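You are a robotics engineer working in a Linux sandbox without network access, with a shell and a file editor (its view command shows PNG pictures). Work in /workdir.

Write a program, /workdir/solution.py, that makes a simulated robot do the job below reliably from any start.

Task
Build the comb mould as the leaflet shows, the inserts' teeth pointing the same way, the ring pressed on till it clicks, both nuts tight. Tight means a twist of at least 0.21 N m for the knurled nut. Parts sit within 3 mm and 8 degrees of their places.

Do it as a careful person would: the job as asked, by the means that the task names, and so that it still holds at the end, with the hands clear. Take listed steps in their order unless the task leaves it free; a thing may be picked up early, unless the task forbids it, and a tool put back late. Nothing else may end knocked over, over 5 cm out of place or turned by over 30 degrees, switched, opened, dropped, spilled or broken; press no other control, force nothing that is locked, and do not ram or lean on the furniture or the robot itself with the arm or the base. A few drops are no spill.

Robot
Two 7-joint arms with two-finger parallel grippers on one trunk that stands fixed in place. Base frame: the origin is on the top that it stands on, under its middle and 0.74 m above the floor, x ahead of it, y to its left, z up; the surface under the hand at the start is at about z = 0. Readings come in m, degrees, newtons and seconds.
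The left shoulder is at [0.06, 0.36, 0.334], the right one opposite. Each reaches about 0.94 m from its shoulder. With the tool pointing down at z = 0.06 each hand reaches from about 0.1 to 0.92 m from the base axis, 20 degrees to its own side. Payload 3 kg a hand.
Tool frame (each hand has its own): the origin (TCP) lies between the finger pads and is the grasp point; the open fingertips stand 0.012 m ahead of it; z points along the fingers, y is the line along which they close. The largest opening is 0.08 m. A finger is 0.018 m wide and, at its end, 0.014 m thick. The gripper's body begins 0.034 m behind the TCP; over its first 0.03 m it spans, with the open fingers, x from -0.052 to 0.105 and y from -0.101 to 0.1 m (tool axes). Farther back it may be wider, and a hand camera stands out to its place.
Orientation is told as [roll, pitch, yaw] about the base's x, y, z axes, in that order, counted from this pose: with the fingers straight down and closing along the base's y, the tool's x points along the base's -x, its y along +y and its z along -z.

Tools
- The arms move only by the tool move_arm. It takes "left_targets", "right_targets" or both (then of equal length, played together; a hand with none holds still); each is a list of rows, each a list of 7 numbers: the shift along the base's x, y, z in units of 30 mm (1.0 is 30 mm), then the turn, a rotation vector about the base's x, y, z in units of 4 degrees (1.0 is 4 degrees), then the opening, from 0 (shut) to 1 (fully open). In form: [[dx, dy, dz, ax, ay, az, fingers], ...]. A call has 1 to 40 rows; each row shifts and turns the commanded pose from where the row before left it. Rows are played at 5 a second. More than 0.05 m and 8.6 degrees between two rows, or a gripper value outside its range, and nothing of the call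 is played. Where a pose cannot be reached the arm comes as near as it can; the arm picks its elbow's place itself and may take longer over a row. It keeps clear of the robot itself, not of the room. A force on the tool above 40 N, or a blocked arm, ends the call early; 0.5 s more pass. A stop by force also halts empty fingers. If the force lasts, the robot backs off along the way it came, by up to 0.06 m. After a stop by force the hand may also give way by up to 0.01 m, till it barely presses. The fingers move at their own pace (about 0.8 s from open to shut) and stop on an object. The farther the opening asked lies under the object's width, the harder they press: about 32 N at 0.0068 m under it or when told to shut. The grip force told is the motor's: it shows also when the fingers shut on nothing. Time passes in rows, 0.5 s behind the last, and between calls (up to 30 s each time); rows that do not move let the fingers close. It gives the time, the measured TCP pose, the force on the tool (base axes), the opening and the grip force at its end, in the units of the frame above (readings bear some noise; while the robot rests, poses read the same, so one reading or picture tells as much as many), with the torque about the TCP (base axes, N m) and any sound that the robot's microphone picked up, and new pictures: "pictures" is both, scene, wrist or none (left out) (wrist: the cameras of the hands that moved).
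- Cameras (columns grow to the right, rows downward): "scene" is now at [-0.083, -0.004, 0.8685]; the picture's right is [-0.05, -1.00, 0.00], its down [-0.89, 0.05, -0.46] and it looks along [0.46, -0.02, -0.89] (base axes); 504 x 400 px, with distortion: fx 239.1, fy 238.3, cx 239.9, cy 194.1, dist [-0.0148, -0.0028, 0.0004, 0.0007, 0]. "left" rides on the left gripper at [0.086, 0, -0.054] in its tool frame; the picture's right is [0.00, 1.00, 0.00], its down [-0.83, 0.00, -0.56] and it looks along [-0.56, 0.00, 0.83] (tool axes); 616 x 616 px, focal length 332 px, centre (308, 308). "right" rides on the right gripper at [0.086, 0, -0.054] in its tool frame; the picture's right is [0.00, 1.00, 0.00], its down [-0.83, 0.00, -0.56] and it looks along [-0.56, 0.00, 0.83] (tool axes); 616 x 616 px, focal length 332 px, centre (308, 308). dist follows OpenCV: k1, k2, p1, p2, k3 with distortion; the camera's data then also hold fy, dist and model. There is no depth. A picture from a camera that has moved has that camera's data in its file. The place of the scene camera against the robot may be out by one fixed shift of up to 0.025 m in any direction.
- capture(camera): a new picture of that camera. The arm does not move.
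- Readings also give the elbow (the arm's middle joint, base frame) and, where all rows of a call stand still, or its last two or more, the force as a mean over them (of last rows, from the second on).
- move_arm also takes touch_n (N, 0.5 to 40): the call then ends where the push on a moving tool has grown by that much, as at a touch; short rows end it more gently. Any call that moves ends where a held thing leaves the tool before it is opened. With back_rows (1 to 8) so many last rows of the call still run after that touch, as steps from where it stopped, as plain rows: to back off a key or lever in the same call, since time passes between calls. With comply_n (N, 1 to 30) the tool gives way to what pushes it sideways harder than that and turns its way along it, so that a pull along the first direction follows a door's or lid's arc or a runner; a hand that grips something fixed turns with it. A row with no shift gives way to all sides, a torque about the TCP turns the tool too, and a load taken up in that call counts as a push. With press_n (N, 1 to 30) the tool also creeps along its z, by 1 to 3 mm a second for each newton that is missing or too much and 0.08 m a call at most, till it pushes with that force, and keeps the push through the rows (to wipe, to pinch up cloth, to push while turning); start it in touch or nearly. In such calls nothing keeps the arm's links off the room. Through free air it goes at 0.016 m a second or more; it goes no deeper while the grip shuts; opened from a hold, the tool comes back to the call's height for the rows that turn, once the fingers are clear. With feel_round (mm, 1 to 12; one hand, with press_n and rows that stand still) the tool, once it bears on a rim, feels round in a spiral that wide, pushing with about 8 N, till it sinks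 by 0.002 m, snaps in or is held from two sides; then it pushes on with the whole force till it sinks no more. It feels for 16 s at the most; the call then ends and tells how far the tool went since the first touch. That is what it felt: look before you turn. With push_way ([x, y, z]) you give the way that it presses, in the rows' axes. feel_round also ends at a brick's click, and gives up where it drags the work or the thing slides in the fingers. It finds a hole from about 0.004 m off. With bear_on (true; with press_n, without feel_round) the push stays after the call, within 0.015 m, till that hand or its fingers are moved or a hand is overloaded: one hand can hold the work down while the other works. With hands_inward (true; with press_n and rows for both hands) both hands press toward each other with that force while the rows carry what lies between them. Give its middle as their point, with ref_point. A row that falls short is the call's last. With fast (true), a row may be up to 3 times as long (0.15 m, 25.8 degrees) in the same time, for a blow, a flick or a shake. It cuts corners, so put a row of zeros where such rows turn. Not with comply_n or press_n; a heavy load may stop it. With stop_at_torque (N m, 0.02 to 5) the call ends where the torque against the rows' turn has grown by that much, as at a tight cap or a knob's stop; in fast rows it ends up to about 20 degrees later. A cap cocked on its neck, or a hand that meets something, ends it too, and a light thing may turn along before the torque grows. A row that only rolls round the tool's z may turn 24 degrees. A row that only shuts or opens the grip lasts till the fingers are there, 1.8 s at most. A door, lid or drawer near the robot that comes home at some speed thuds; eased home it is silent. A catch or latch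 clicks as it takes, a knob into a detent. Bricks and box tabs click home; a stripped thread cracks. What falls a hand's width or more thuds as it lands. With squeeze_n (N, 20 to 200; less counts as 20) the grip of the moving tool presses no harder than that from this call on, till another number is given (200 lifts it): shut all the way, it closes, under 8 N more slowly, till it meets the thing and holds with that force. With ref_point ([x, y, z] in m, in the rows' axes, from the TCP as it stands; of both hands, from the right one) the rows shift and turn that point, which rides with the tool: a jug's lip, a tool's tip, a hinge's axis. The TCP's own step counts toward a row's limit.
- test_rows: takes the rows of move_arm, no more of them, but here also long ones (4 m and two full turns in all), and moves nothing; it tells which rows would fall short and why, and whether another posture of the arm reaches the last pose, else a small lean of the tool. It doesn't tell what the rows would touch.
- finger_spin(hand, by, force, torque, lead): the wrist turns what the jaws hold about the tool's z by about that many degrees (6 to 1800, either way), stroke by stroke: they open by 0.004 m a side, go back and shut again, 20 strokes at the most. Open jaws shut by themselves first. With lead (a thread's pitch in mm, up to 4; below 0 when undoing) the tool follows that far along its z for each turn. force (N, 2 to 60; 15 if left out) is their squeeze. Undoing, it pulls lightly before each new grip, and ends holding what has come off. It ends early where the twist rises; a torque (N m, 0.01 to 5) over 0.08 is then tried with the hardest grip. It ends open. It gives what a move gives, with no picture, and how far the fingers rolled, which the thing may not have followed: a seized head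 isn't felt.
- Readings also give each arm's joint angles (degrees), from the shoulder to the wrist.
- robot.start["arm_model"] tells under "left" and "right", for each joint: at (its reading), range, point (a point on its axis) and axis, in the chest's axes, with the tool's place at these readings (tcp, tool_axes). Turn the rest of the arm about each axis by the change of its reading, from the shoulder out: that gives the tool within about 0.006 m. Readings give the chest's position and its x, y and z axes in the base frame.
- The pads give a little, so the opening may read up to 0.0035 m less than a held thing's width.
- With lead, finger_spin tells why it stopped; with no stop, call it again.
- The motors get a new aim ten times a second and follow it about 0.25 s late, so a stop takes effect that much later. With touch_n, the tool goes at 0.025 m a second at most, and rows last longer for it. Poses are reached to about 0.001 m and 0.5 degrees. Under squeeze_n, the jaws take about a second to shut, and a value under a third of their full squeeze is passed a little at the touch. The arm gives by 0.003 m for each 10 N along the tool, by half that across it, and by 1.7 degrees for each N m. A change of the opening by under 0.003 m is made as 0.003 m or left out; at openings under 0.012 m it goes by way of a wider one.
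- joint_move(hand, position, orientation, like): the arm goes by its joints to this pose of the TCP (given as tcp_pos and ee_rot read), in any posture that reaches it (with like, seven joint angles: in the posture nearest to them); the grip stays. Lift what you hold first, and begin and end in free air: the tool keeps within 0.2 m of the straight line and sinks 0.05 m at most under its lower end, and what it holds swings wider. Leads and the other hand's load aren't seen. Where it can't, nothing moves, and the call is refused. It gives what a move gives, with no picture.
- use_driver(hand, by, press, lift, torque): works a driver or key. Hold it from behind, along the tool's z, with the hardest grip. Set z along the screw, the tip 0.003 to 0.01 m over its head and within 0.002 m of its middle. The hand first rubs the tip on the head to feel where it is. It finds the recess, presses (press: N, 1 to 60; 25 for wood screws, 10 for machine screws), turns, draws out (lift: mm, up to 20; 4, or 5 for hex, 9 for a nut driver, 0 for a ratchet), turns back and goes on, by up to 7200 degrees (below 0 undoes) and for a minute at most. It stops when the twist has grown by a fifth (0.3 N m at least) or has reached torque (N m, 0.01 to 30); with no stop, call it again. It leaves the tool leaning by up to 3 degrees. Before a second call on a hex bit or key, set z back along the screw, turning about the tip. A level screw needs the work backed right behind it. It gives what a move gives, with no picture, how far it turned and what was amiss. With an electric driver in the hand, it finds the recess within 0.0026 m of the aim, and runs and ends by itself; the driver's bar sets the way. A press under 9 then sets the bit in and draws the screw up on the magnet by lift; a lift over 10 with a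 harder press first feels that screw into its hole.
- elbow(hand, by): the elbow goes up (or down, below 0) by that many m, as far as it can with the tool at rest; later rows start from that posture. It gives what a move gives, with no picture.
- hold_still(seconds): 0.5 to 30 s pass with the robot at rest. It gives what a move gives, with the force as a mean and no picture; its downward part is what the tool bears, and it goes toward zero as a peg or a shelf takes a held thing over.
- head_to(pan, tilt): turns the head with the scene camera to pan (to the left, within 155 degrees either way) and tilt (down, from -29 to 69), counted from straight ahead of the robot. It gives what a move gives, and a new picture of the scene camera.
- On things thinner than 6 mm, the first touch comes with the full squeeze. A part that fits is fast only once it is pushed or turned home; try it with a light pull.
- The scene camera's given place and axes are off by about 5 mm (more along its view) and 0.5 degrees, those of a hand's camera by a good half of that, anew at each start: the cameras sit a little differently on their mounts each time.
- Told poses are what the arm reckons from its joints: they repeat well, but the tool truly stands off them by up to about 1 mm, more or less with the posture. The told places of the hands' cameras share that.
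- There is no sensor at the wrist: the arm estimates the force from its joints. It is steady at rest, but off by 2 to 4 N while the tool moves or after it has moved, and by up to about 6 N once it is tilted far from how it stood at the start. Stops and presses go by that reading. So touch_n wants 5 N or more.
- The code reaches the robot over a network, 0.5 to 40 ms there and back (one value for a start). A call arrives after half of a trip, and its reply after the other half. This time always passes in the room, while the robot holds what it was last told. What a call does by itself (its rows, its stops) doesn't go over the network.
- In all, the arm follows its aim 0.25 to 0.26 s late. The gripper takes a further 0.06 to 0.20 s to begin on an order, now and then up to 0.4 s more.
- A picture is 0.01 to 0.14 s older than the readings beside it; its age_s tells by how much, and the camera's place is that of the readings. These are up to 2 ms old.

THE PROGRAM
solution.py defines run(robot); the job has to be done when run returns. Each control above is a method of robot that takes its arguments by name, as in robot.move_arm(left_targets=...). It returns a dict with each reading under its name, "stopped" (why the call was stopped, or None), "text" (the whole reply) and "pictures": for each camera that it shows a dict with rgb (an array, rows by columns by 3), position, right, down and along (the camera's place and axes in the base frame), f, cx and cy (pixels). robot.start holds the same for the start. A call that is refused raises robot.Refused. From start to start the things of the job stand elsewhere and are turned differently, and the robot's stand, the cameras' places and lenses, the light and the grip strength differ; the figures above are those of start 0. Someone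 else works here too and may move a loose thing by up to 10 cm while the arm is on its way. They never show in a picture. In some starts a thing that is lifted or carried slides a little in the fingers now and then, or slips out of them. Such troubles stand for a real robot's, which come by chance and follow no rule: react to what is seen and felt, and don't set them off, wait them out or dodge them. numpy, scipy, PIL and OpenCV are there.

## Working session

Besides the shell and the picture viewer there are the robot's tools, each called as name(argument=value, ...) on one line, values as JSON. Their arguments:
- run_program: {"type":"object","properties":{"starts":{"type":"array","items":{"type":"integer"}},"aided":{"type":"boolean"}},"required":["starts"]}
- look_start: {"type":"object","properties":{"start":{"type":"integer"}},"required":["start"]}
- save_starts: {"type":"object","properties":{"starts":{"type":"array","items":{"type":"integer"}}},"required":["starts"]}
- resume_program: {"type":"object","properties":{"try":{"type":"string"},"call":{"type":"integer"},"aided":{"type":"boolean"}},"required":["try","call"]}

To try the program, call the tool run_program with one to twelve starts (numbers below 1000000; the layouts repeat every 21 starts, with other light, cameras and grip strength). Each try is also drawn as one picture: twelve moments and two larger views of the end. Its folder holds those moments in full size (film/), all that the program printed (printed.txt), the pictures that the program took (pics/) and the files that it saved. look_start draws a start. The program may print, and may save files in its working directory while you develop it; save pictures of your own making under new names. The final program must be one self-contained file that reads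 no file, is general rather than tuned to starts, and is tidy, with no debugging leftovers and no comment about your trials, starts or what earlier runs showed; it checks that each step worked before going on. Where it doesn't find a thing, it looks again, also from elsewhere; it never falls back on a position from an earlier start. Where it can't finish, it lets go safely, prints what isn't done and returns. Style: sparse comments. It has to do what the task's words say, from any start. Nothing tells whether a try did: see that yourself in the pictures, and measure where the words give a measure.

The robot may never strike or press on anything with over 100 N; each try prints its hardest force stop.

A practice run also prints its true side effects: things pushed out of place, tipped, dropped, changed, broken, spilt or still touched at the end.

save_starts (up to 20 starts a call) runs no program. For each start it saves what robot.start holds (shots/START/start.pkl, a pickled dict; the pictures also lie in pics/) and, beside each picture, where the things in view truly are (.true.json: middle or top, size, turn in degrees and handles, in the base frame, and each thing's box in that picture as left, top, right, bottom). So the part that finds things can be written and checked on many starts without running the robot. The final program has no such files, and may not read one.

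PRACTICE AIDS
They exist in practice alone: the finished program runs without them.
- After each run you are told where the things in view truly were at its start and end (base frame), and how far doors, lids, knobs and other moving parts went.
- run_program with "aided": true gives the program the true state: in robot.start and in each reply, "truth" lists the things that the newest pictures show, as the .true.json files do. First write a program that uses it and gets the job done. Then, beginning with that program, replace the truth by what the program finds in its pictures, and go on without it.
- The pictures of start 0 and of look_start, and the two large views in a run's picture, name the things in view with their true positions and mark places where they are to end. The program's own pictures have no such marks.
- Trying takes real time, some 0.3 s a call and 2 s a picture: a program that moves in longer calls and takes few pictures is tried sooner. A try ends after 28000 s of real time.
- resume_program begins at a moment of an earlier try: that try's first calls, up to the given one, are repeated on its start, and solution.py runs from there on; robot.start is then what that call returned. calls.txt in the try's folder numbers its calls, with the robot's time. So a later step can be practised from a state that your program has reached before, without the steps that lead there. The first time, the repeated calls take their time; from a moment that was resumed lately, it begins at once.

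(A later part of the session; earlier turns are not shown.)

```bash
cd /workdir && cat src/a_geom.py src/b_shapes.py
```

```text
"""Builds the comb mould: finds the parts with the cameras and stacks them in the leaflet's order."""
import copy
import heapq
import itertools
from collections import namedtuple

import cv2
import numpy as np
from scipy import fft, ndimage
from scipy.linalg import block_diag
from scipy.spatial.transform import Rotation

MM = 1e-3
HANDS = ("left", "right")
UPRIGHT = np.eye(4)
DOWN = np.diag([-1.0, 1.0, -1.0, 1.0])


# ---------------------------------------------------------------- geometry

def shift(x=0.0, y=0.0, z=0.0):
    T = np.eye(4)
    T[:3, 3] = x, y, z
    return T


def turn(x=0.0, y=0.0, z=0.0):
    T = np.eye(4)
    T[:3, :3] = Rotation.from_rotvec([x, y, z], degrees=True).as_matrix()
    return T


def planar(x, y, yaw=0.0, z=0.0):
    return shift(x, y, z) @ turn(z=yaw)


def up(pose, height, footing=UPRIGHT):
    return shift(*height * footing[:3, 2]) @ pose


def nudge(v):
    """The pose change for three shifts (m) and a rotation vector (rad)."""
    return shift(*v[:3]) @ turn(*np.degrees(v[3:6]))


def inv(T):
    return np.linalg.inv(T)


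def apply(T, points):
    return points @ np.swapaxes(T[..., :3, :3], -1, -2) + T[..., None, :3, 3]


def yaw_of(T):
    return np.degrees(np.arctan2(T[1, 0], T[0, 0]))


def tilt_of(T):
    return np.degrees(np.arccos(np.clip(T[2, 2], -1, 1)))


def rotvec_of(T):
    return Rotation.from_matrix(T[..., :3, :3]).as_rotvec()


def flat(T, z=0.0):
    return planar(T[0, 3], T[1, 3], yaw_of(T), z)


def spun(poses, period, step=30):
    """The poses, each turned in all the ways that leave a part of that period looking the same."""
    return np.array([pose @ turn(z=yaw) for pose in poses for yaw in np.arange(0, 360, period or step)])


def gap(A, B):
    return float(np.hypot(*(A[:2, 3] - B[:2, 3])))


def wrap(angle, period=360.0):
    return (angle + period / 2) % period - period / 2


def unit(v):
    return v / (np.linalg.norm(v, axis=-1, keepdims=True) + 1e-12)


def grid(*axes):
    return np.stack(np.meshgrid(*axes, indexing="ij"), -1).reshape(-1, len(axes))


def span(a, b, step):
    return np.linspace(a, b, int(np.ceil(np.linalg.norm(np.subtract(b, a)) / step)) + 1)


# ---------------------------------------------------------------- shapes

X, Y, Z = np.eye(3)
CORNERS = grid(*[(-1, 1)] * 3)


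def compass(count):
    angles = np.linspace(0, 2 * np.pi, count, endpoint=False)
    return np.column_stack([np.cos(angles), np.sin(angles), 0 * angles])


class Shape:
    """Edges to match in pictures and boxes that take up room; sizes are given in mm.

    An edge point's row holds its place, its tangent, the normals of the two faces that meet there,
    the radius of the rod whose side it is, and its weight. The shape can rest at its tilts,
    and from the righting tilt it falls back upright.
    """

    def __init__(self, length, width, height, period=180.0, step=1.5, tilts=(0, 90, 180), righting=56):
        self.size = np.array([length, width, height]) * MM
        self.period, self.step, self.tilts, self.righting = period, step, tilts, righting
        self.round = period == 0
        self.rows, self.boxes = np.zeros((0, 14)), np.zeros((0, 6))
        self.grooves = None

    def edge(self, points, tangents, facing=Z, beside=None, radius=0.0, weight=1.0):
        columns = (points * MM, tangents, facing, facing if beside is None else beside, [radius * MM], [weight])
        rows = [np.broadcast_to(c, (len(points), np.shape(c)[-1])) for c in columns]
        self.rows = np.vstack([self.rows, np.hstack(rows)])
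        return self

    def line(self, a, b, **how):
        return self.edge(span(a, b, self.step), unit(np.subtract(b, a)), **how)

    def frame(self, length, width, z, facing=Z, rim=False, corner=3, at=0):
        for out, reach, side in ((X, length, width), (-X, length, width), (Y, width, length), (-Y, width, length)):
            middle, half = out * reach / 2 + (at, 0, z), np.cross(Z, out) * (side / 2 - corner)
            self.line(middle - half, middle + half, facing=facing, beside=out if rim else None)
        return self

    def circle(self, diameter, z, at=((0, 0),), facing=Z, rim=False, **how):
        out = compass(max(16, int(np.pi * diameter)))
        for x, y in at:
            self.edge(out * diameter / 2 + (x, y, z), np.cross(Z, out), facing, out if rim else None, **how)
        return self

    def bore(self, diameter, high, at=((0, 0),)):
        return self.circle(diameter, high, at).circle(diameter, 0, at, -Z)

    def box(self, length, width, low, high, at=((0, 0),)):
        for x, y in at:
            box = np.array([x, y, (low + high) / 2, length / 2, width / 2, (high - low) / 2])
            self.boxes = np.vstack([self.boxes, box * MM])
        return self

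    def slab(self, length, width, height):
        self.box(length, width, 0, height).frame(length, width, height, rim=True).frame(length, width, 0, -Z, True)
        for x, y in grid((-1, 1), (-1, 1)):
            corner = np.array([x * length / 2, y * width / 2, 0])
            self.line(corner + 3 * Z, corner + (height - 3) * Z, facing=x * X, beside=y * Y)
        return self

    def rod(self, diameter, low, high, at=((0, 0),), weight=1.0):
        for (x, y), side in itertools.product(at, (-1, 1)):
            self.line((x, y, low + 1), (x, y, high - 1.5), facing=0 * Z, radius=side * diameter / 2, weight=weight)
        return self.box(diameter, diameter, low, high, at)

    def rims(self, diameter, low, high):
        return self.circle(diameter, high, rim=True).circle(diameter, low, facing=-Z, rim=True)

    def coil_end(self, diameter, wire, z, facing):
        """A ring of round wire, of which the outline shows."""
        self.circle(diameter, z, facing=facing, rim=True, radius=-facing[2] * wire / 2)
        return self.circle(diameter, z, facing=facing, radius=facing[2] * wire / 2)

    def hull(self):
        outward = CORNERS if not self.round else np.vstack([compass(24) + Z, compass(24) - Z])
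        return np.vstack([box[:3] + outward * box[3:] for box in self.boxes])

    def resting(self, rotation):
        """The stance in which the shape, turned like that, rests on a level surface."""
        points = apply(rotation, self.hull())
        middle = (points.min(0) + points.max(0)) / 2
        return shift(-middle[0], -middle[1], -points[:, 2].min()) @ rotation

    def stances(self):
        turns = [turn(y=tilt) for tilt in self.tilts]
        if 90 in self.tilts and not self.round:
            turns += [turn(x=90)] + [turn(x=-90), turn(y=-90)] * (self.period == 360)
        return [self.resting(rotation) for rotation in turns]


def pair(x, y=0):
    return (-x, -y), (x, y)


INSERT_FACE = grid(np.arange(-23.5, 24, 0.7), np.arange(-17.5, 18, 1.4), [14]) * MM


def comb_insert(side, teeth):
    """Half of the comb: the teeth point along -y and the spine is closed towards side * x."""
    s = Shape(50, 38, 14, period=360, step=1.0).slab(49.8, 38, 14)
    s.line((side * 17, 14.5, 14), (-side * 23, 14.5, 14)).line((side * 21, 7, 14), (side * 21, 11, 14))
    x, y, _ = INSERT_FACE.T / MM
    in_tooth = np.any([np.abs(x - middle) < width / 2 for middle, width in teeth], 0) & (y > -15) & (y < 6)
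    s.grooves = in_tooth | ((np.abs(y - 10.3) < 4.2) & (side * x < 21))
    return s


STUD, RETURN_PIN, EJECTOR_PIN = 66, 38, 16
SHAPES = {
    "base": Shape(190, 90, 97, step=2.0, tilts=(0,)).box(190, 90, 0, 16).frame(189.2, 89.2, 15.3, corner=5)
    .rod(7.8, 16, 97, pair(STUD)).circle(5.8, 97, pair(STUD)).circle(4, 25, pair(0, 15))
    .circle(3, 23, pair(STUD, 19) + pair(STUD, -19)).box(5, 35, 16, 23, pair(STUD) + ((0, 0),)),
    "spacer": Shape(24, 56, 32, tilts=(0, 90), righting=20).slab(24, 56, 32).bore(9.2, 32).bore(6.1, 32, pair(0, 19)),
    "ejector": Shape(100, 50, 48).slab(100, 50, 10).bore(6.8, 10, pair(0, 15)).circle(6, 39, pair(RETURN_PIN))
    .rod(7.9, 10, 39, pair(RETURN_PIN), 0.5).rod(4.8, 10, 48, pair(EJECTOR_PIN), 0.5),
    "spring": Shape(16, 16, 22, 0, tilts=(0, 90), righting=20).rod(15.5, 0, 22, weight=0.5)
    .coil_end(12.6, 3.2, 20.4, Z).coil_end(12.6, 3.2, 1.6, -Z),
    "cavity": Shape(160, 56, 16, step=2.0).slab(160, 56, 16).frame(101, 38.8, 16, corner=1).bore(8.8, 16, pair(STUD))
    .bore(9.4, 10, pair(RETURN_PIN)).bore(6.2, 10, pair(EJECTOR_PIN)),
    "brass": comb_insert(-1, [(-12.5 + 6.96 * i, 2.8) for i in range(6)]),
    "copper": comb_insert(1, [(-22.45 + 3.61 * i, 1.4) for i in range(12)]),
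    "bush": Shape(16, 16, 14, 0, tilts=(0, 90), righting=30).rod(15.9, 0, 14).rims(16, 1, 13)
    .bore(13.8, 14).bore(8.6, 14),
    "top": Shape(160, 56, 20, step=2.0).slab(160, 56, 20).bore(16.8, 20, pair(STUD)).circle(12.8, 20),
    "sprue": Shape(22, 22, 23, 0, tilts=(0, 63, 90, 129, 180), righting=0).rod(22, 11, 19).rims(22, 11, 18)
    .rod(11, 0, 11).circle(10.5, 0, facing=-Z, rim=True).box(14, 14, 19, 23).circle(14, 22.7, rim=True)
    .circle(2.1, 21, weight=0.5),
    "ring": Shape(42, 42, 12, 0).rod(42, 0, 12).rims(41.4, 0.2, 11.7).circle(15.3, 12).circle(23, 0, facing=-Z),
    "nut": Shape(30, 30, 16, 0, righting=30).rod(29.6, 5, 16).rims(29.7, 4.8, 16).bore(8.5, 16).box(20, 20, 0, 5)
    .circle(20, 0, facing=-Z, rim=True),
    "stand": Shape(36, 36, 14, 90, tilts=(0,)).slab(36, 36, 14).circle(14, 14),
}


def leaflet_point(u, v):
    """A place on the leaflet's face in mm: u to the right of its middle, v up from its foot."""
    return np.array([u, -93 + 0.472 * v, 3 + 0.882 * v])


def leaflet_shape():
    s = Shape(420, 193, 265, period=360, step=10)
    for left, right, low, high in ((-210, 210, 0, 297), (48, 193, 11, 82)):
        corners = [leaflet_point(*c) for c in ((left, low), (right, low), (right, high), (left, high))]
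        for a, b in zip(corners, np.roll(corners, 1, 0)):
            s.line(a, b, facing=(0, -0.882, 0.472))
    for v in range(0, 297, 33):
        _, y, z = leaflet_point(0, v + 33)
        s.box(420, 93 - y, z - 29, z, [(0, (93 + y) / 2 + 2)])
    return s


def tape_shape():
    s = Shape(792, 292, 0, step=8)
    for x, less in itertools.product((-252, 252), (0, 24)):
        s.frame(288 - less, 292 - less, 0, corner=12, at=x)
    return s


def fingers_shape():
    """The edges of the open fingers that their own camera sees, in the tool frame."""
    s = Shape(18, 120, 40, period=360, step=1.0)
    ends = (((9, 49.1, -4), (9, 49.1, 9)), ((9, 54.1, -4), (9, 54.1, 9)), ((9, 41, 10.1), (9, 53, 10.1)),
            ((9, 48.6, -6), (9, 57, -19)), ((9, 56, -6), (9, 61, -13.2)), ((8, 48, -5.2), (-8, 48, -5.2)))
    for side, line in itertools.product((-1, 1), ends):
        s.line(*np.multiply(line, (1, side, 1)) - (0, 0, 0.8), facing=X)
    return s
```

```bash
cd /workdir && cat src/c_vision.py src/d_find.py
```

```text
# ---------------------------------------------------------------- pictures

class Thing:
    """A part or a fixture. Its stance tells how it lies on its footing, the frame under its middle."""

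    def __init__(self, kind, pose, shape=None, stance=UPRIGHT):
        self.kind, self.pose, self.shape, self.stance = kind, pose, shape or SHAPES[kind], stance
        self.seated = self.lost = self.staged = False

    @property
    def footing(self):
        return self.pose @ inv(self.stance)

    @property
    def extent(self):
        return np.abs(self.stance[:3, :3]) @ self.shape.size

    @property
    def upright(self):
        return self.stance[2, 2] > 0.99

    @property
    def spins(self):
        return self.shape.round and abs(self.stance[2, 2]) > 0.99

    @property
    def leans(self):
        return tilt_of(self.footing) > 4

    @property
    def on_bench(self):
        return self.footing[2, 3] < 0.004 and not self.leans

    def bottom(self, pose=None):
        return apply(self.pose if pose is None else pose, self.shape.hull())[:, 2].min()

    def level(self):
        if not self.leans:
            self.pose = flat(self.footing, self.footing[2, 3]) @ self.stance

    def take_stance(self):
        """Takes the stance that is nearest to how it lies."""
        poses = [self.pose] + [self.pose @ shift(z=self.shape.size[2]) @ turn(x=180)] * (180 not in self.shape.tilts)
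        options = itertools.product(spun(poses, self.shape.period, 3), self.shape.stances())
        self.pose, self.stance = max(options, key=lambda option: option[0][2, :3] @ option[1][2, :3])

    def blocks(self):
        return [(self.pose @ shift(*b[:3]), b[3:]) for b in self.shape.boxes]


def behind(points, camera, half):
    """Which points a box around the origin hides from the camera."""
    with np.errstate(all="ignore"):
        t0, t1 = (-half - points) / (camera - points), (half - points) / (camera - points)
    enter, leave = np.minimum(t0, t1).max(1), np.maximum(t0, t1).min(1)
    return (enter < leave) & (leave > 0.01) & (enter < 1)


class Eye:
    """How a camera truly sits against its told place."""

    def __init__(self):
        self.error, self.sighted = np.zeros(6), np.zeros(6)

    def sight(self, views):
        self.error[:3] -= finger_offset(views) @ views[0].mount[:3, :3]
        self.sighted = self.error.copy()


class View:
    def __init__(self, picture, eye, mount=None, opening=0.08):
        self.eye, self.mount = eye, mount
        self.told = np.eye(4)
        axes = np.array([picture[k] for k in ("right", "down", "along")]).T
        self.told[:3, :3] = Rotation.from_matrix(axes).as_matrix()
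        self.told[:3, 3] = picture["position"]
        self.focal = np.array([picture["f"], picture.get("fy", picture["f"])])
        self.middle = np.array([picture["cx"], picture["cy"]]) - 0.5
        self.radial = picture.get("dist", [0, 0])[:2]
        self.rgb = np.ascontiguousarray(picture["rgb"], np.uint8)
        self.tool = None if mount is None else self.told @ inv(mount)
        self.blind = [] if mount is None else [(self.tool @ T, half) for T, half in hand_boxes(opening)[:5]]
        self.cached_field = None

    @property
    def pose(self):
        return self.told @ nudge(self.eye.error)

    def project(self, points):
        pose = self.pose
        c = (points - pose[:3, 3]) @ pose[:3, :3]
        uv = c[..., :2] / np.maximum(c[..., 2:], 1e-3)
        r2 = np.minimum((uv ** 2).sum(-1, keepdims=True), 3.0)
        return uv * (1 + self.radial[0] * r2 + self.radial[1] * r2 ** 2) * self.focal + self.middle

    def inside(self, uv, border=5):
        return ((uv > border) & (uv < np.array(self.rgb.shape[1::-1]) - 1 - border)).all(-1)

    def sample(self, uv, image=None):
        image = self.rgb.astype(np.float32) if image is None else image
        flat_uv = np.clip(uv.reshape(-1, 2), -9, 9999).astype(np.float32)
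        count = len(flat_uv)
        padded = np.resize(flat_uv, (count // 1024 + 1, 1024, 2))
        out = cv2.remap(image, padded, None, cv2.INTER_LINEAR)
        return out.reshape(padded.size // 2, -1)[:count].reshape(*uv.shape[:-1], -1)

    def sees(self, points, blocks=()):
        """Which points lie in the picture with neither the hand nor a block before them."""
        seen = self.inside(self.project(points))
        camera = self.pose[:3, 3]
        for T, half in [*self.blind, *blocks]:
            seen[seen] = ~behind((points[seen] - T[:3, 3]) @ T[:3, :3], (camera - T[:3, 3]) @ T[:3, :3], half)
        return seen

    def shrunk(self, factor):
        small = copy.copy(self)
        small.rgb = cv2.resize(self.rgb, None, fx=1 / factor, fy=1 / factor, interpolation=cv2.INTER_AREA)
        small.focal, small.middle, small.cached_field = self.focal / factor, (self.middle + 0.5) / factor - 0.5, None
        return small

    def keep_yellow(self):
        """Turns the picture into one of how yellow things are, which leaves only a spring's outline."""
        level = np.clip(yellowness(cv2.GaussianBlur(self.rgb.astype(np.float32), (0, 0), 1)) / 0.35, 0, 1)
        self.rgb, self.cached_field = np.dstack([30 + 200 * level] * 3).astype(np.uint8), None

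    @property
    def field(self):
        if self.cached_field is None:
            self.cached_field = direction_field(self.rgb, 1.0)
        return self.cached_field


def yellowness(rgb):
    return (rgb[..., :2].min(2) - rgb[..., 2]) / (rgb.mean(2) + 20)


def direction_field(image, blur):
    """Edge direction as a doubled-angle vector that is about 1 long on any clear edge."""
    level = cv2.GaussianBlur(np.log(image.astype(np.float32) + 20), (0, 0), 0.7)
    gu, gv = (cv2.Sobel(level, cv2.CV_32F, *d, scale=1 / 8) for d in ((1, 0), (0, 1)))
    tensor = np.dstack([(gu * gu - gv * gv).sum(2), 2 * (gu * gv).sum(2), (gu * gu + gv * gv).sum(2)])
    tensor = cv2.GaussianBlur(tensor, (0, 0), blur)
    around = cv2.GaussianBlur(tensor[..., 2], (0, 0), 3 * blur)
    return tensor[..., :2] / (0.75 * tensor[..., 2] + 0.5 * around + 0.035 ** 2)[..., None]


def outline(view, thing, others=()):
    """The thing's edge points that the view can show: places and tangents in its own frame, weights."""
    rows, camera = thing.shape.rows, (inv(thing.pose) @ view.pose)[:3, 3]
    to_camera, tangents, normals = unit(camera - rows[:, :3]), rows[:, 3:6], rows[:, 6:12].reshape(-1, 2, 3)
    points = rows[:, :3] + rows[:, 12:13] * unit(np.cross(tangents, to_camera))
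    rod = ~normals.any((1, 2))
    seen = np.where(rod, np.abs(to_camera[:, 2]) < 0.97, (normals @ to_camera[..., None]).max((1, 2)) > 0.12)
    for box in thing.shape.boxes:
        apart = seen & (np.abs(rows[:, :3] - box[:3]) > box[3:] + 0.6 * MM).any(1)
        half = box[3:] * ((0.87, 0.87, 1) if thing.shape.round else 1)
        seen[apart] = ~behind(points[apart] - box[:3], camera - box[:3], half)
    blocks = [b for o in others if o is not thing and gap(o.pose, thing.pose) < 0.4 for b in o.blocks()]
    seen[seen] = view.sees(apply(thing.pose, points[seen]), blocks)
    clear = rod | ((normals @ thing.pose[2, :3]).max(1) > 0.4)
    return points[seen], tangents[seen], (rows[:, 13] * np.where(clear, 1.0, 0.3))[seen]


def image_edges(view, pose, points, tangents):
    uv = view.project(apply(pose, points))
    along = unit(view.project(apply(pose, points + tangents * 1e-4)) - uv)
    return uv, np.stack([-along[..., 1], along[..., 0]], -1)


def edge_scores(views, thing, poses, others=(), most=120):
    """How well the pictures' edge directions agree with the thing at each of the poses."""
    total, weights = np.zeros(len(poses)), 1e-9
    for view in views:
        points, tangents, weight = outline(view, thing, others)
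        if len(points) < 8:
            continue
        pick = np.linspace(0, len(points) - 1, min(most, len(points))).astype(int)
        for start in range(0, len(poses), 2000):
            uv, n = image_edges(view, poses[start:start + 2000], points[pick], tangents[pick])
            f = view.sample(uv, view.field)
            match = f[..., 0] * (n[..., 0] ** 2 - n[..., 1] ** 2) + f[..., 1] * 2 * n[..., 0] * n[..., 1]
            total[start:start + 2000] += match @ weight[pick] * len(points) / len(pick)
        weights += weight.sum()
    return total / weights


def pose_grid(pose, reach, step, swing=0.0, turn_step=1.0):
    offsets = np.arange(-round(reach / step), round(reach / step) + 1) * step
    turns = np.arange(-round(swing / turn_step), round(swing / turn_step) + 1) * turn_step
    return placed(pose, grid(offsets, offsets, turns))


def placed(frame, xy_yaw):
    T = np.tile(np.eye(4), (len(xy_yaw), 1, 1))
    T[:, :2, 3] = xy_yaw[:, :2]
    T[:, :3, :3] = Rotation.from_euler("z", xy_yaw[:, 2:], degrees=True).as_matrix()
    return frame @ T


def search(views, thing, reach, swing=0.0, others=()):
    """Moves the thing on its footing's plane to where it matches best."""
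    distance = min(np.linalg.norm(v.pose[:3, 3] - thing.pose[:3, 3]) / v.focal[0] for v in views)
    step = max(2 * distance, reach / 15)
    turn_step = np.degrees(2 * step / np.hypot(*thing.extent[:2]))
    poses = pose_grid(thing.footing, reach, step, 0 if thing.spins else swing, turn_step) @ thing.stance
    scores = edge_scores(views, thing, poses, others)
    thing.pose = poses[scores.argmax()]
    return scores.max()


def free_search(views, thing, others):
    """Moves the thing to the best match nearby, however it may lean: random tries, ever closer around the best."""
    rng, middle, size = np.random.default_rng(0), shift(*thing.shape.boxes[0, :3]), np.linalg.norm(thing.shape.size)
    best = (thing.pose @ middle)[None]
    for scale in (1, 0.6, 0.35, 0.2, 0.12, 0.07):
        noise = rng.normal(size=(4000, 6)) * scale
        tries = best[rng.integers(len(best), size=len(noise))]
        tries[:, :3, 3] += noise[:, :3] * (0.004 + 0.08 * size)
        tries[:, :3, :3] = Rotation.from_rotvec(noise[:, 3:] * 0.3).as_matrix() @ tries[:, :3, :3]
        coarse = [view.shrunk(max(1, round(scale * (1 + 30 * size)))) for view in views]
        best = tries[np.argsort(-edge_scores(coarse, thing, tries @ inv(middle), others, most=50))[:30]]
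        thing.pose = best[0] @ inv(middle)


def find_edges(view, uv, normal, reach):
    """Offset along each normal to the nearest strong edge, its strength and which side is brighter."""
    s = np.arange(-reach - 2, reach + 2.1, 0.5)
    across = np.array([-1.2, 0, 1.2])[:, None, None, None] * (normal[:, ::-1] * (1, -1))[:, None]
    profile = view.sample(uv[:, None] + s[:, None] * normal[:, None] + across).mean(0)
    slope = 2 * ndimage.gaussian_filter1d(profile, 1.2, axis=1, order=1)
    strength = np.linalg.norm(slope, axis=2)
    peak = (strength[:, 1:-1] > strength[:, :-2]) & (strength[:, 1:-1] >= strength[:, 2:]) & (abs(s[1:-1]) <= reach)
    k = (peak * np.sqrt(strength[:, 1:-1]) * np.exp(-(s[1:-1] / reach) ** 2)).argmax(1) + 1
    i = np.arange(len(uv))
    a, b, c = strength[i, k - 1], strength[i, k], strength[i, k + 1]
    offset = s[k] + 0.25 * (a - c) / np.minimum(a - 2 * b + c, -1e-6) * peak[i, k - 1]
    clear = peak[i, k - 1] * b / np.sqrt(profile[i, k].mean(1) + 20)
    return offset, clear, np.sign(slope[i, k].sum(1))


def sigma(xy, z, tilt, yaw):
    return np.array([xy * MM, xy * MM, z * MM, *np.radians([tilt, tilt, yaw])])


ON_BENCH, ON_MOULD = sigma(20, 0.4, 0.1, 10), sigma(20, 2, 3, 10)
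EYE_SIGMA = sigma(0.3, 0.3, 0.3, 0.3)


def fit(views, things, others=(), spread=ON_BENCH, axes=UPRIGHT, eyes=(), reaches=(4, 3, 2, 2, 1.5, 1.5)):
    """Fits the poses, and the given eyes, to the pictures' edges; gives each thing's share of matched edge.

    The spread is how far a pose may be off at the outset, along and about the given axes.
    """
    anchors = [t.pose for t in things]
    count = 6 * (len(things) + len(eyes))
    scales = [np.kron(np.eye(2), axes[:3, :3].T @ a[:3, :3]) / spread[:, None] for a in anchors]
    stiff = block_diag(*[s.T @ s for s in scales], *[np.diag(EYE_SIGMA ** -2)] * len(eyes))
    for reach in reaches:
        H, g, tally = np.zeros((count, count)), np.zeros(count), np.zeros((len(things), 2))
        for (k, thing), view in itertools.product(enumerate(things), views):
            points, tangents, weight = outline(view, thing, others)
            if len(points) < 8:
                continue
            uv, normal = image_edges(view, thing.pose, points, tangents)
            offset, clear, bright = find_edges(view, uv, normal, reach)
            good = clear ** 2 / (clear ** 2 + 0.4 ** 2)
            tally[k] += (weight * good) @ np.exp(-offset ** 2 / 2), weight.sum()
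            to_camera = inv(view.pose) @ thing.pose
            c = apply(to_camera, points)
            pull = np.column_stack([normal, -(normal * c[:, :2]).sum(1) / c[:, 2]]) * view.focal[0] / c[:, 2:]
            own = pull @ to_camera[:3, :3]
            J, columns = [own, np.cross(points, own)], list(range(6 * k, 6 * k + 6))
            if view.eye in eyes:
                J += [-pull, -np.cross(c, pull)]
                columns += list(6 * (len(things) + eyes.index(view.eye)) + np.arange(6))
            J = np.hstack(J)
            w = weight * good / (1 + (offset / (0.4 * reach)) ** 2) ** 2
            # Glare shifts all edges of a thing towards their dark side; that shift is solved for and dropped.
            glare = np.column_stack([J, offset]).T @ (w * bright)
            norm = w.sum() + 4
            H[np.ix_(columns, columns)] += J.T @ (J * w[:, None]) - np.outer(glare[:-1], glare[:-1]) / norm
            g[columns] += J.T @ (w * offset) - glare[:-1] * glare[-1] / norm
        off = [inv(a) @ t.pose for a, t in zip(anchors, things)]
        off = np.concatenate([np.r_[D[:3, 3], rotvec_of(D)] for D in off] + [e.error - e.sighted for e in eyes])
        steps = np.linalg.solve(H + stiff, g - stiff @ off).reshape(-1, 6)
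        for thing, step in zip(things, steps):
            thing.pose = thing.pose @ nudge(step)
        for eye, step in zip(eyes, steps[len(things):]):
            eye.error = eye.error + step
    return tally[:, 0] / (tally[:, 1] + 5)


# ---------------------------------------------------------------- finding things

FOUND, SURE, GROOVED = 0.5, 0.75, 0.4
INSERTS = ("brass", "copper")


def plane(xs, ys, z):
    return np.dstack([*np.meshgrid(xs, ys, indexing="ij"), np.full((len(xs), len(ys)), z)])


def find_bench(view):
    """The frame between the two taped squares; its y runs towards the wall or away from it."""
    step = 4 * MM
    xs, ys = np.arange(-0.3, 1.3, step), np.arange(-0.8, 0.9, step)
    yellow = yellowness(view.sample(view.project(plane(xs, ys, 0.0))))
    tape = np.clip(yellow - cv2.medianBlur(yellow, 5), -0.1, 0.25)
    tape = cv2.GaussianBlur(tape, (0, 0), 0.8)
    side = Shape(0, 0, 0, step=8).frame(280, 280, 0).rows[:, :3]
    lines = np.vstack([side + (x, 0, 0) for x in (-0.252, 0.252)])
    best = (-1, None)
    for yaw in np.arange(0, 180, 0.75):
        kernel = np.zeros((221, 221), np.float32)
        kernel[tuple((apply(turn(z=yaw), lines)[:, :2] / step + 110.5).astype(int).T)] = 1 / len(lines)
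        scores = cv2.filter2D(tape, -1, kernel, borderType=cv2.BORDER_CONSTANT)
        i, j = np.unravel_index(scores.argmax(), scores.shape)
        best = max(best, (scores[i, j], planar(xs[i], ys[j], yaw)), key=lambda b: b[0])
    return best[1]


def find_leaflet(view, bench):
    """Match, the leaflet, and the bench frame turned so that its y runs towards the wall."""
    found = []
    for frame in (bench, bench @ turn(z=180)):
        leaflet = Thing("leaflet", frame @ shift(0, 0.27), leaflet_shape())
        places = grid(np.arange(-0.4, 0.4, 0.006), np.arange(0.15, 0.36, 0.006), np.arange(-15, 16, 1.5))
        poses = placed(frame, places)
        in_sight = view.inside(view.project(apply(poses, leaflet.shape.rows[::8, :3]))).mean(1)
        share = len(outline(view, leaflet)[0]) / len(leaflet.shape.rows)
        scores = edge_scores([view], leaflet, poses, most=90) * np.minimum(in_sight, share)
        leaflet.pose = poses[scores.argmax()]
        found.append((scores.max(), leaflet, frame))
    return max(found, key=lambda f: f[0])


def finger_offset(views):
    """Where a hand's open fingers show, against where they should, in the tool frame."""
    mean = copy.copy(views[0])
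    mean.rgb = np.mean([v.rgb for v in views], 0).astype(np.uint8)
    mean.told, mean.blind, mean.cached_field = mean.mount, [], None
    fingers = Thing("fingers", np.eye(4), fingers_shape())
    for reach, step in ((12, 1.0), (1.2, 0.15)):
        offsets = grid(*[span(-reach, reach, step) * MM] * 3)
        poses = np.tile(fingers.pose, (len(offsets), 1, 1))
        poses[:, :3, 3] += offsets
        fingers.pose = poses[edge_scores([mean], fingers, poses, most=70).argmax()]
    return fingers.pose[:3, 3]


def level_field(views, xs, ys, z, blocks):
    """The views' mean edge direction on a level plane, as complex numbers."""
    points, total, count = plane(xs, ys, z), 0, 0.7
    for view in views:
        coarse = points[::8, ::8].reshape(-1, 3)
        seen = view.sees(coarse, blocks) & (unit(view.pose[:3, 3] - coarse)[:, 2] > 0.5)
        seen = ndimage.binary_erosion(seen.reshape(points[::8, ::8].shape[:2]), border_value=1)
        weight = np.kron(seen, np.ones((8, 8), np.float32))[:len(xs), :len(ys)]
        field = np.zeros(weight.shape, np.complex64)
        for part in ndimage.find_objects(weight.astype(int)):
            f = direction_field(view.sample(view.project(points[part])), 1.0)
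            field[part] = -f[..., 0] + 1j * f[..., 1]
        total, count = total + field * weight, count + weight
    return total / count


def upper_face(thing):
    """The edges of the thing's widest upper face on its footing: places, tangents and weights."""
    rows, stance = thing.shape.rows, thing.stance
    rows = rows[(rows[:, 6:12].reshape(-1, 2, 3) @ stance[2, :3]).max(1) > 0.99]
    tangents = rows[:, 3:6] @ stance[:3, :3].T
    places = apply(stance, rows[:, :3]) + rows[:, 12:13] * np.cross(tangents, Z)
    widest = np.abs(places[:, 2] - places[np.hypot(*places.T[:2]).argmax(), 2]) < 1.2 * MM
    return places[widest], tangents[widest], rows[widest, 13] / rows[widest, 13].sum()


def face_poses(views, thing, spots, others, most):
    """Where, in the region of these spots on one level, the thing's upper face shows best."""
    places, tangents, weights = upper_face(thing)
    step, level = (1 if thing.shape.round else 2) * MM, spots[0, 2]
    half = int(np.hypot(*thing.extent[:2]) / 2 / step) + 2
    xs, ys = (np.arange(a.min() - 0.005 - half * step, a.max() + 0.005 + half * step, step) for a in spots.T[:2])
    size = [fft.next_fast_len(len(a)) for a in (xs, ys)]
    screens = [b for o in others if o.kind == "leaflet" for b in o.blocks()]
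    spectrum = fft.fft2(level_field(views, xs, ys, level + places[0, 2], screens).astype(np.complex64), size)
    best, best_yaw = np.full(size, -1.0), np.zeros(size)
    for yaw in np.arange(0, 1 if thing.spins else thing.shape.period if thing.upright else 360, 80 / half):
        kernel = np.zeros(size, np.complex64)
        np.add.at(kernel, tuple(np.round(apply(turn(z=yaw), places)[:, :2] / step).astype(int).T),
                  -(apply(turn(z=yaw), tangents) @ (1, 1j, 0)) ** 2 * weights)
        scores = fft.ifft2(spectrum * fft.fft2(kernel).conj()).real
        best_yaw[scores > best], best = yaw, np.maximum(best, scores)
    best = best[half:len(xs) - half, half:len(ys) - half]
    i, j = np.nonzero((best == ndimage.maximum_filter(best, half)) & (best > 0.1))
    order = np.argsort(-best[i, j])[:most]
    i, j = i[order] + half, j[order] + half
    return placed(shift(z=level), np.column_stack([xs[i], ys[j], best_yaw[i, j]])) @ thing.stance


def busy_spots(views, spots, others, most):
    """Those places near the spots, on their level and clear of the others, around which most edges run all ways."""
    low, high = spots.min(0), spots.max(0)
    spots = grid(span(low[0], high[0], 0.005), span(low[1], high[1], 0.005), [low[2]])
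    blocks = [(T, half + (0.005, 0.005, 0)) for o in others for T, half in o.blocks()]
    points, total, count = spots + 0.008 * Z, 0, 0.7
    for view in views:
        mixed = cv2.GaussianBlur(np.linalg.norm(view.field, axis=2), (0, 0), 7) \
            - np.linalg.norm(cv2.GaussianBlur(view.field, (0, 0), 7), axis=2)
        seen = view.sees(points, blocks) & (unit(view.pose[:3, 3] - points)[:, 2] > 0.5)
        total, count = total + view.sample(view.project(points), mixed)[:, 0] * seen, count + seen
    worth, chosen = total / count, []
    while len(chosen) < most and worth.max() > 0.02:
        chosen.append(spots[worth.argmax()])
        worth[np.linalg.norm(spots - chosen[-1], axis=1) < 0.018] = 0
    return chosen


def lying_pose(views, thing, spot, others):
    """Where near the spot a round thing on its side matches best."""
    thing.pose, tries = shift(*spot) @ thing.stance, []
    views = best_views(views, thing, others, 3)
    for yaw in range(0, 360 if 180 in thing.shape.tilts else 180, 15):
        footing = planar(*spot[:2], yaw, spot[2])
        thing.pose, poses = footing @ thing.stance, pose_grid(footing, 0.012, 0.0012) @ thing.stance
        scores = edge_scores(views, thing, poses, others, most=50)
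        tries.append((scores.max(), poses[scores.argmax()]))
    return max(tries, key=lambda t: t[0])[1]


def best_views(views, thing, others, most=5):
    worth = [len(outline(v, thing, others)[0]) * (v.pose[2, 3] - thing.pose[2, 3])
             / np.linalg.norm(v.pose[:3, 3] - thing.pose[:3, 3]) ** 2 for v in views]
    return [views[k] for k in np.argsort(worth)[::-1][:most] if worth[k] > 0.3 * max(worth)]


def groove_match(views, kind, pose):
    """How well the dark marks on an insert's face agree with this kind's grooves."""
    points, scores = apply(pose, INSERT_FACE + span(-1.5, 1.5, 0.5)[:, None, None] * X * MM), []
    for view in views:
        seen = view.sees(points[3])
        if seen.mean() > 0.6:
            light = np.log(view.sample(view.project(points[:, seen])).sum(2) + 30 + 1e-3 * points[:, seen, 0])
            scores.append(-np.corrcoef(light, SHAPES[kind].grooves[seen])[-1, :-1].min())
    return np.mean(scores or [0.0])


def overlap(a, b):
    """Do the two stand on one level, with the middle of one lying on the other?"""
    return abs(a.footing[2, 3] - b.footing[2, 3]) < 0.008 and any(
        (np.abs((inv(s.footing) @ t.footing)[:2, 3]) < s.extent[:2] / 2 + 0.3 * t.extent[:2].min()).all()
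        for s, t in ((a, b), (b, a)))


def confirm(views, thing, others, **how):
    """Fits the thing and rates the result; what is truly there gets more than FOUND."""
    match = fit(views, [thing], others, **how)[0]
    return (match + edge_scores(views, thing, thing.pose[None], others)[0]) / 2


def rate(views, thing, others):
    """Fits and rates a guess at a thing; standing upright speaks for it."""
    views = [] if any(overlap(thing, o) for o in others) else best_views(views, thing, others)
    if not views:
        return 0.0
    search(views, thing, 0.005, 0, others)
    rating = confirm(views, thing, others, spread=ON_BENCH if thing.on_bench else ON_MOULD)
    if rating > FOUND and thing.upright and thing.kind in INSERTS:
        match = {kind: groove_match(views, kind, thing.pose) for kind in INSERTS}
        return rating + 0.2 if match[thing.kind] == max(match.values()) > GROOVED else 0.0
    return rating + 0.05 * thing.upright * (rating > FOUND)


def guesses(views, kind, spots, others, fallen):
    """Rated guesses at a thing of this kind among the spots; standing upright unless it may have fallen."""
    things, levels = [], spots[:, 2].round(3)
    for level in np.unique(levels):
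        here = spots[levels == level]
        most = min(len(here), 12)
        for stance in SHAPES[kind].stances() if fallen else [UPRIGHT]:
            guess = Thing(kind, stance, stance=stance)
            if guess.shape.round and not guess.spins:
                poses = [lying_pose(views, guess, spot, others) for spot in busy_spots(views, here, others, most)]
            else:
                poses = face_poses(views, guess, here, others, most)
            if guess.upright and kind in INSERTS:
                poses = spun(poses, 180)
            things += [Thing(kind, pose, stance=stance) for pose in poses]
    rated = sorted(((rate(views, thing, others), thing) for thing in things), key=lambda guess: -guess[0])
    if fallen and kind != "base" and rated and rated[0][0] < SURE:
        for leaning in [copy.copy(thing) for _, thing in rated[:6]]:
            free_search(best_views(views, leaning, others, 4), leaning, others)
            leaning.take_stance()
            rated.append((rate(views, leaning, others) - 0.1, leaning))
    return rated


def recognise(views, kinds, spots, others, fallen=False):
    """Those of the wanted kinds that rest among the spots: first the blocks, then the small round parts."""
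    found = []
    for small in (False, True):
        group = [kind for kind in dict.fromkeys(kinds) if SHAPES[kind].round == small]
        rated = sorted((g for kind in group for g in guesses(views, kind, spots, others + found, fallen)), key=lambda g: -g[0])
        for rating, thing in rated:
            wanted = kinds.count(thing.kind) > sum(t.kind == thing.kind for t in found)
            if rating > FOUND and wanted and not any(overlap(thing, t) for t in found):
                found.append(thing)
        for kind in group: note("recognise", kind, [("+" * (t in found), round(float(r), 2), int(tilt_of(t.stance)), (t.footing[:3, 3] * 1e3).astype(int).tolist()) for r, t in rated if t.kind == kind][:kinds.count(kind) + 2])
    return found
```

```bash
cd /workdir && cat src/e_arm.py
```

```text
# ---------------------------------------------------------------- the robot's own shape

def hand_boxes(opening):
    """Pads, knuckles, palm, rear box, camera and its bracket, as (pose, half sizes) in the tool frame."""
    y = opening / 2 / MM
    boxes = [((0, s * (y + 7.2), 3), (9, 7.2, 9), 0) for s in (-1, 1)]
    boxes += [((0, s * (y + 15), -21), (11, 12, 15), 0) for s in (-1, 1)]
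    boxes += [((0, 0, -74), (24, 102, 39), 0), ((-36, 0, -64), (16, 17, 18), 0),
              ((94, 0, -68), (14, 16, 14), -34), ((56, 0, -86), (30, 10, 6), -21)]
    return [(shift(*np.multiply(c, MM)) @ turn(y=pitch), np.multiply(half, MM)) for c, half, pitch in boxes]


def box_distance(T, half, points):
    """From boxes at the poses T (B, 4, 4) to the points (N, 3)."""
    d = np.abs((points - T[:, None, :3, 3]) @ T[:, :3, :3]) - half
    return np.linalg.norm(np.maximum(d, 0), axis=2) + np.minimum(d.max(2), 0)


def segment_distance(a, b, points):
    ab, ap = (b - a)[:, None], points - a[:, None]
    t = np.clip((ap * ab).sum(2) / ((ab * ab).sum(2) + 1e-12), 0, 1)
    return np.linalg.norm(ap - t[..., None] * ab, axis=2)


def beads(a, b, radius, step=None):
    points = span(a, b, step or 0.7 * radius)
    return np.column_stack([points, np.full(len(points), radius)])


def box_beads(T, half, step):
    """Points on the top and the sides of a box, as spheres of no size."""
    points = grid(*(span(-h, h, step) for h in half))
    shell = ((np.abs(points) > half - 1e-6) & (np.sign(points) * T[2, :3] > -0.5)).any(1)
    return np.column_stack([apply(T, points[shell]), np.zeros(shell.sum())])


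def thing_beads(thing):
    shape = thing.shape
    if thing.kind == "leaflet":
        points = shape.rows[:, :3]
    elif shape.round:
        rim = shape.hull()[::2]
        points = np.vstack([rim, rim[::2] * (0.4, 0.4, 1), (rim + np.roll(rim, 12, 0))[:12] / 2])
    else:
        return np.vstack([box_beads(T, half, 0.008) for T, half in thing.blocks()])
    return np.column_stack([apply(thing.pose, points), np.zeros(len(points))])


POST = np.vstack([beads((0, 0, 0), (0, 0, 0.035), 0.053, 0.012), beads((0, 0, 0.06), (0, 0, 0.08), 0.045),
                  beads((-0.07, 0, 0.105), (0.06, 0, 0.105), 0.026, 0.01),
                  beads((0.01, 0, 0.11), (-0.2, 0, 0.87), 0.033), [[-0.12, 0, 0.88, 0.1]]])
# Convex solids as rows (outward normal, offset): jamb, wall, sash and sill by the bench; the leaflet on its stand.
JAMB = [(0, -1, 0, 0.437), (-1, 0, 0, -0.31), (1, 0, 0, 0.25)]
WALLS = [JAMB, [(0, -1, 0, 0.48)], [(0, -1, 0, 0.468), (-1, 0, 0, -0.3)],
         [(0, -1, 0, 0.395), (-1, 0, 0, -0.37), (0, 0, 1, -0.19)]]
EASEL = [(0, -0.882, 0.472, -0.0835), (1, 0, 0, -0.21), (-1, 0, 0, -0.21), (0, 1, 0, -0.097), (0, 0, 1, -0.266)]
PARK = np.radians([0, -40, 0, 115, 0, 105, 0])


class Chain:
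    """One arm's kinematics, for many postures at once; angles in radians."""

    def __init__(self, model, chest):
        self.at = np.radians(model["at"])
        self.low, self.high = (np.radians(model["range"]) + np.radians([4, -4])).T
        self.low[3] = np.radians(33)
        frames = []
        for point, axis in zip(model["point"], unit(np.array(model["axis"]))):
            x = unit(np.cross(axis, np.eye(3)[np.abs(axis).argmin()]))
            frames.append(shift(*point))
            frames[-1][:3, :3] = np.column_stack([x, np.cross(axis, x), axis])
        frames.append(shift(*model["tcp"]))
        frames[-1][:3, :3] = Rotation.from_matrix(np.transpose(model["tool_axes"])).as_matrix()
        self.links = [chest @ frames[0]] + [inv(a) @ b for a, b in zip(frames, frames[1:])]
        self.shoulder, self.sense = self.links[0][:3, 3], np.sign(self.links[0][2, 2])
        x, y, _ = self.shoulder
        self.pedestal = np.vstack([beads((x, y, 0), (x, y, 0.13), 0.099, 0.03), beads((x, y, 0.15), (x, y, 0.3), 0.087)]
                                  + [beads((x - 0.01, y + s, 0.01), (x - 0.12, y + s, 0.03), 0.07) for s in (-0.04, 0.04)])
        self.bad_postures = np.zeros((0, 7))

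    def fence(self, planes):
        """Ends the first joint's range short of where the shoulder's cap would meet this solid."""
        q = np.outer(span(self.low[0], self.high[0], 0.01), np.eye(7)[0])
        caps = self.shoulder + 0.135 * np.sign(self.shoulder[1]) * self.frames(q)[:, 1, :3, 2]
        blocked = q[(caps @ planes[:, :3].T + planes[:, 3]).max(1) < 0.01, 0]
        self.low[0] = max([self.low[0], *blocked[blocked < 0] + 0.06])
        self.high[0] = min([self.high[0], *blocked[blocked > 0] - 0.06])

    def fenced(self, q):
        """The first joint's angles, kept the farther from its limits the more the robot's own choice of elbow strays."""
        stray = 0.2 * np.abs(q[:, 2]) + 0.25 * np.exp(-(q[:, 1] / 0.2) ** 2)
        return np.clip(q[:, 0], self.low[0] + stray, self.high[0] - stray)

    def shun(self, q):
        self.bad_postures = np.vstack([self.bad_postures, q])

    def shunned(self, q):
        """Which postures are close to one that has led to trouble."""
        return (np.abs(np.atleast_2d(q)[:, None] - self.bad_postures).max(2) < 0.12).any(1)

    def frames(self, q):
        angle = np.atleast_2d(q) - self.at
        spin = np.tile(np.eye(4), (len(angle), 7, 1, 1))
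        spin[..., 0, 0] = spin[..., 1, 1] = np.cos(angle)
        spin[..., 1, 0], spin[..., 0, 1] = np.sin(angle), -np.sin(angle)
        T, out = np.eye(4), []
        for j in range(7):
            T = T @ self.links[j] @ spin[:, j]
            out.append(T)
        return np.stack(out + [T @ self.links[7]], 1)

    def tool(self, q):
        return self.frames(q)[:, 7]

    def solve(self, goals, seed=None):
        """Postures for the tool poses, with the elbow upright or as in the seed, and which of them are valid."""
        if seed is None:
            away = goals[:, :2, 3] - self.shoulder[:2]
            heading = np.arctan2(away[:, 1], away[:, 0])
            yaw = np.arctan2(-goals[:, 0, 1], goals[:, 1, 1])
            q = np.tile(np.radians([0, 20, 0, 125, 0, 35, 0]), (len(goals), 1))
            q[:, 0] = np.clip(self.sense * heading, self.low[0], self.high[0])
            q[:, 2], q[:, 6] = self.sense * heading - q[:, 0], self.sense * (heading - yaw)
        else:
            q = np.array(np.broadcast_to(seed, (len(goals), 7)))
        swivel, held_back = q[:, 2].copy(), np.zeros(len(q), bool)
        for i in range(26):
            F = self.frames(q)
            error = np.hstack([goals[:, :3, 3] - F[:, 7, :3, 3],
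                               0.3 * rotvec_of(goals[:, :3, :3] @ F[:, 7, :3, :3].transpose(0, 2, 1))])
            axes = F[:, :7, :3, 2]
            J = np.concatenate([np.cross(axes, F[:, 7:, :3, 3] - F[:, :7, :3, 3]), 0.3 * axes], 2)
            J[held_back, 0] = 0
            hold = np.array([0, 0, 4e-3, 0, 3e-4, 0, 0]) * (i < 18)
            wish = np.zeros_like(q)
            wish[:, 2], wish[:, 4] = swivel - q[:, 2], -q[:, 4]
            step = np.linalg.solve(J @ J.transpose(0, 2, 1) + np.diag(hold + 2e-4),
                                   J @ error[..., None] + (hold * wish)[..., None])[..., 0]
            q += step / np.maximum(1, np.abs(step).max(1, keepdims=True) / 0.4)
            held_back |= self.fenced(q) != q[:, 0]
            q[:, :6] = np.clip(np.column_stack([self.fenced(q), q[:, 1:6]]), self.low[:6], self.high[:6])
        if seed is None:
            middle = (self.low[6] + self.high[6]) / 2
            q[:, 6] = middle + wrap(q[:, 6] - middle, 2 * np.pi)
        return q, (np.linalg.norm(error, axis=1) < 1e-3) & (q[:, 6] > self.low[6]) & (q[:, 6] < self.high[6])

    @staticmethod
    def capsules(F):
        """Ends and radius of: shoulder, upper arm, elbow, forearm, wrist."""
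        shoulder, upper, elbow, wrist, tool = (F[:, j, :3, 3] for j in (1, 2, 3, 5, 7))
        a2, a4, a5, a6, z = (F[:, j, :3, 2] for j in (1, 3, 4, 5, 7))
        back = a5 * np.sign(((elbow - wrist) * a5).sum(1, keepdims=True))
        return [(shoulder - 0.06 * a2, shoulder + 0.06 * a2, 0.068), (shoulder, upper, 0.06), (upper, elbow, 0.06),
                (elbow - 0.05 * a4, elbow + 0.05 * a4, 0.06), (wrist + 0.36 * back, wrist, 0.058),
                *[(wrist + 0.2 * back + s * 0.03 * a6, wrist + s * 0.07 * a6, 0.05) for s in (-1, 1)],
                (wrist, tool - 0.207 * z, 0.055), (tool - 0.155 * z, tool - 0.25 * z, 0.05),
                (tool - 0.14 * z, tool - 0.14 * z - 0.045 * (F[:, 7, :3, 0] + F[:, 7, :3, 1]), 0.028)]

    def beads(self, q):
        F = self.frames(q)
        parts = [beads(a[0], b[0], r + 0.012) for a, b, r in self.capsules(F)]
        hand = [(-0.085, 0.085, 0, -0.07, 0.045), (-0.045, 0.045, 0, -0.01, 0.03), (0, 0, 0.09, -0.07, 0.03)]
        parts += [beads(*apply(F[0, 7], np.array([[x, y0, z], [x, y1, z]])), r) for y0, y1, x, z, r in hand]
        return np.vstack([self.pedestal, *parts])


class Space:
    """What one arm has to keep clear of."""

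    def __init__(self, chain, solids, cloud, floor):
        self.chain, self.solids, self.cloud, self.floor = chain, solids, cloud, floor

    def near(self, places, radius, cloud):
        low, high = places.min(0) - radius - 0.06, places.max(0) + radius + 0.06
        return cloud[((cloud[:, :3] + cloud[:, 3:] > low) & (cloud[:, :3] - cloud[:, 3:] < high)).all(1)]

    def from_solids(self, points):
        return np.min([(points @ planes[:, :3].T + planes[:, 3]).max(-1) for planes in self.solids], (0, -1))

    def hand_room(self, tools, boxes, floor=True):
        """Least distance, up to 0.06 m, from the boxes that ride with the tool to anything."""
        room = np.full(len(tools), 0.06)
        everything = np.vstack([self.cloud, self.chain.pedestal])
        for local, half in boxes:
            T = tools @ local
            corners = apply(T, CORNERS * half)
            room = np.minimum(room, self.from_solids(corners))
            if floor:
                room = np.minimum(room, corners[..., 2].min(1) - self.floor)
            cloud = self.near(corners.reshape(-1, 3), 0, everything)
            if len(cloud):
                room = np.minimum(room, (box_distance(T, half, cloud[:, :3]) - cloud[:, 3]).min(1))
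        return room

    def link_room(self, F):
        room = np.full(len(F), 0.06)
        for k, (a, b, radius) in list(enumerate(self.chain.capsules(F)))[1:]:
            ends = np.stack([a, b], 1)
            room = np.minimum(room, self.from_solids(ends) - radius)
            cloud = np.vstack([self.cloud, self.chain.pedestal]) if k > 6 else self.cloud
            cloud = self.near(ends.reshape(-1, 3), radius, cloud)
            if len(cloud):
                room = np.minimum(room, (segment_distance(a, b, cloud[:, :3]) - cloud[:, 3]).min(1) - radius)
        return room

    def room(self, q, boxes):
        F = self.chain.frames(q)
        room = np.concatenate([np.minimum(self.hand_room(f[:, 7], boxes), self.link_room(f))
                               for f in np.split(F, range(24, len(F), 24))])
        return np.where(self.chain.shunned(q), np.minimum(room, 0.004), room)

    def edge_free(self, a, b, boxes, margin, ends):
        """Is the straight way between two postures clear? Close to the route's ends it may be as tight as they are."""
        q = np.linspace(a, b, int(np.abs(b - a) @ (0.6, 0.6, 0.3, 0.4, 0.2, 0.2, 0.12) / 0.02) + 3)
        need = np.full(len(q), margin)
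        for end, room in ends:
            need = np.minimum(need, room - 0.002 + 0.04 * np.maximum(np.abs(q - end).max(1) - 0.05, 0))
        return bool((self.room(q, boxes) >= need).all())

    def route(self, start, goal, boxes, margin, low=False):
        """Postures that lead from start to goal, found in a lazily checked road map."""
        chain = self.chain
        ends = list(zip((start, goal), self.room(np.array([start, goal]), boxes)))
        if ends[1][1] < -0.002:
            return None
        if self.edge_free(start, goal, boxes, margin, ends):
            return [goal]
        rng = np.random.default_rng(0)
        for scatter in (0.0, 0.1, 0.25):
            t, rise, sideways = grid(np.linspace(0, 1, 5), (0.03, 0.06, 0.1, 0.16, 0.24, 0.34), (0, 1)).T
            seeds = start + t[:, None] * (goal - start)
            poses = chain.tool(seeds)
            inward = unit(np.array([0.45, 0.0]) - poses[:, :2, 3])
            poses[:, :2, 3] += sideways[:, None] * (0.08 * inward + scatter * rng.normal(size=inward.shape))
            poses[:, 2, 3] += rise
            nodes, valid = chain.solve(poses, seeds)
            nodes = nodes[valid]
            nodes = np.vstack([start, goal, nodes[self.room(nodes, boxes) > margin]]) if len(nodes) else [start, goal]
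            way = self.cheapest(np.array(nodes), lambda a, b: self.edge_free(a, b, boxes, margin, ends), low)
            if way:
                return way
        return None

    def cheapest(self, nodes, free, low):
        height = self.chain.tool(nodes)[:, 2, 3]
        cost = np.linalg.norm((nodes[:, None] - nodes) * (1, 1, 1, 1, 0.5, 0.5, 0.3), axis=2) + 0.15
        cost *= 1 + 6 * low * (height[:, None] + height)
        reached, queue = {}, [(0.0, 0.0, 0, 0)]
        for _ in range(400):
            while queue and queue[0][2] in reached:
                heapq.heappop(queue)
            if not queue:
                return None
            _, so_far, node, before = heapq.heappop(queue)
            if node and not free(nodes[before], nodes[node]):
                continue
            reached[node] = reached[before] + [nodes[node]] if node else []
            if node == 1:
                return reached[1]
            for k in set(range(len(nodes))) - set(reached):
                total = so_far + cost[node, k]
                heapq.heappush(queue, (total + 1.5 * cost[k, 1] * (k != 1), total, k, node))
        return None
```

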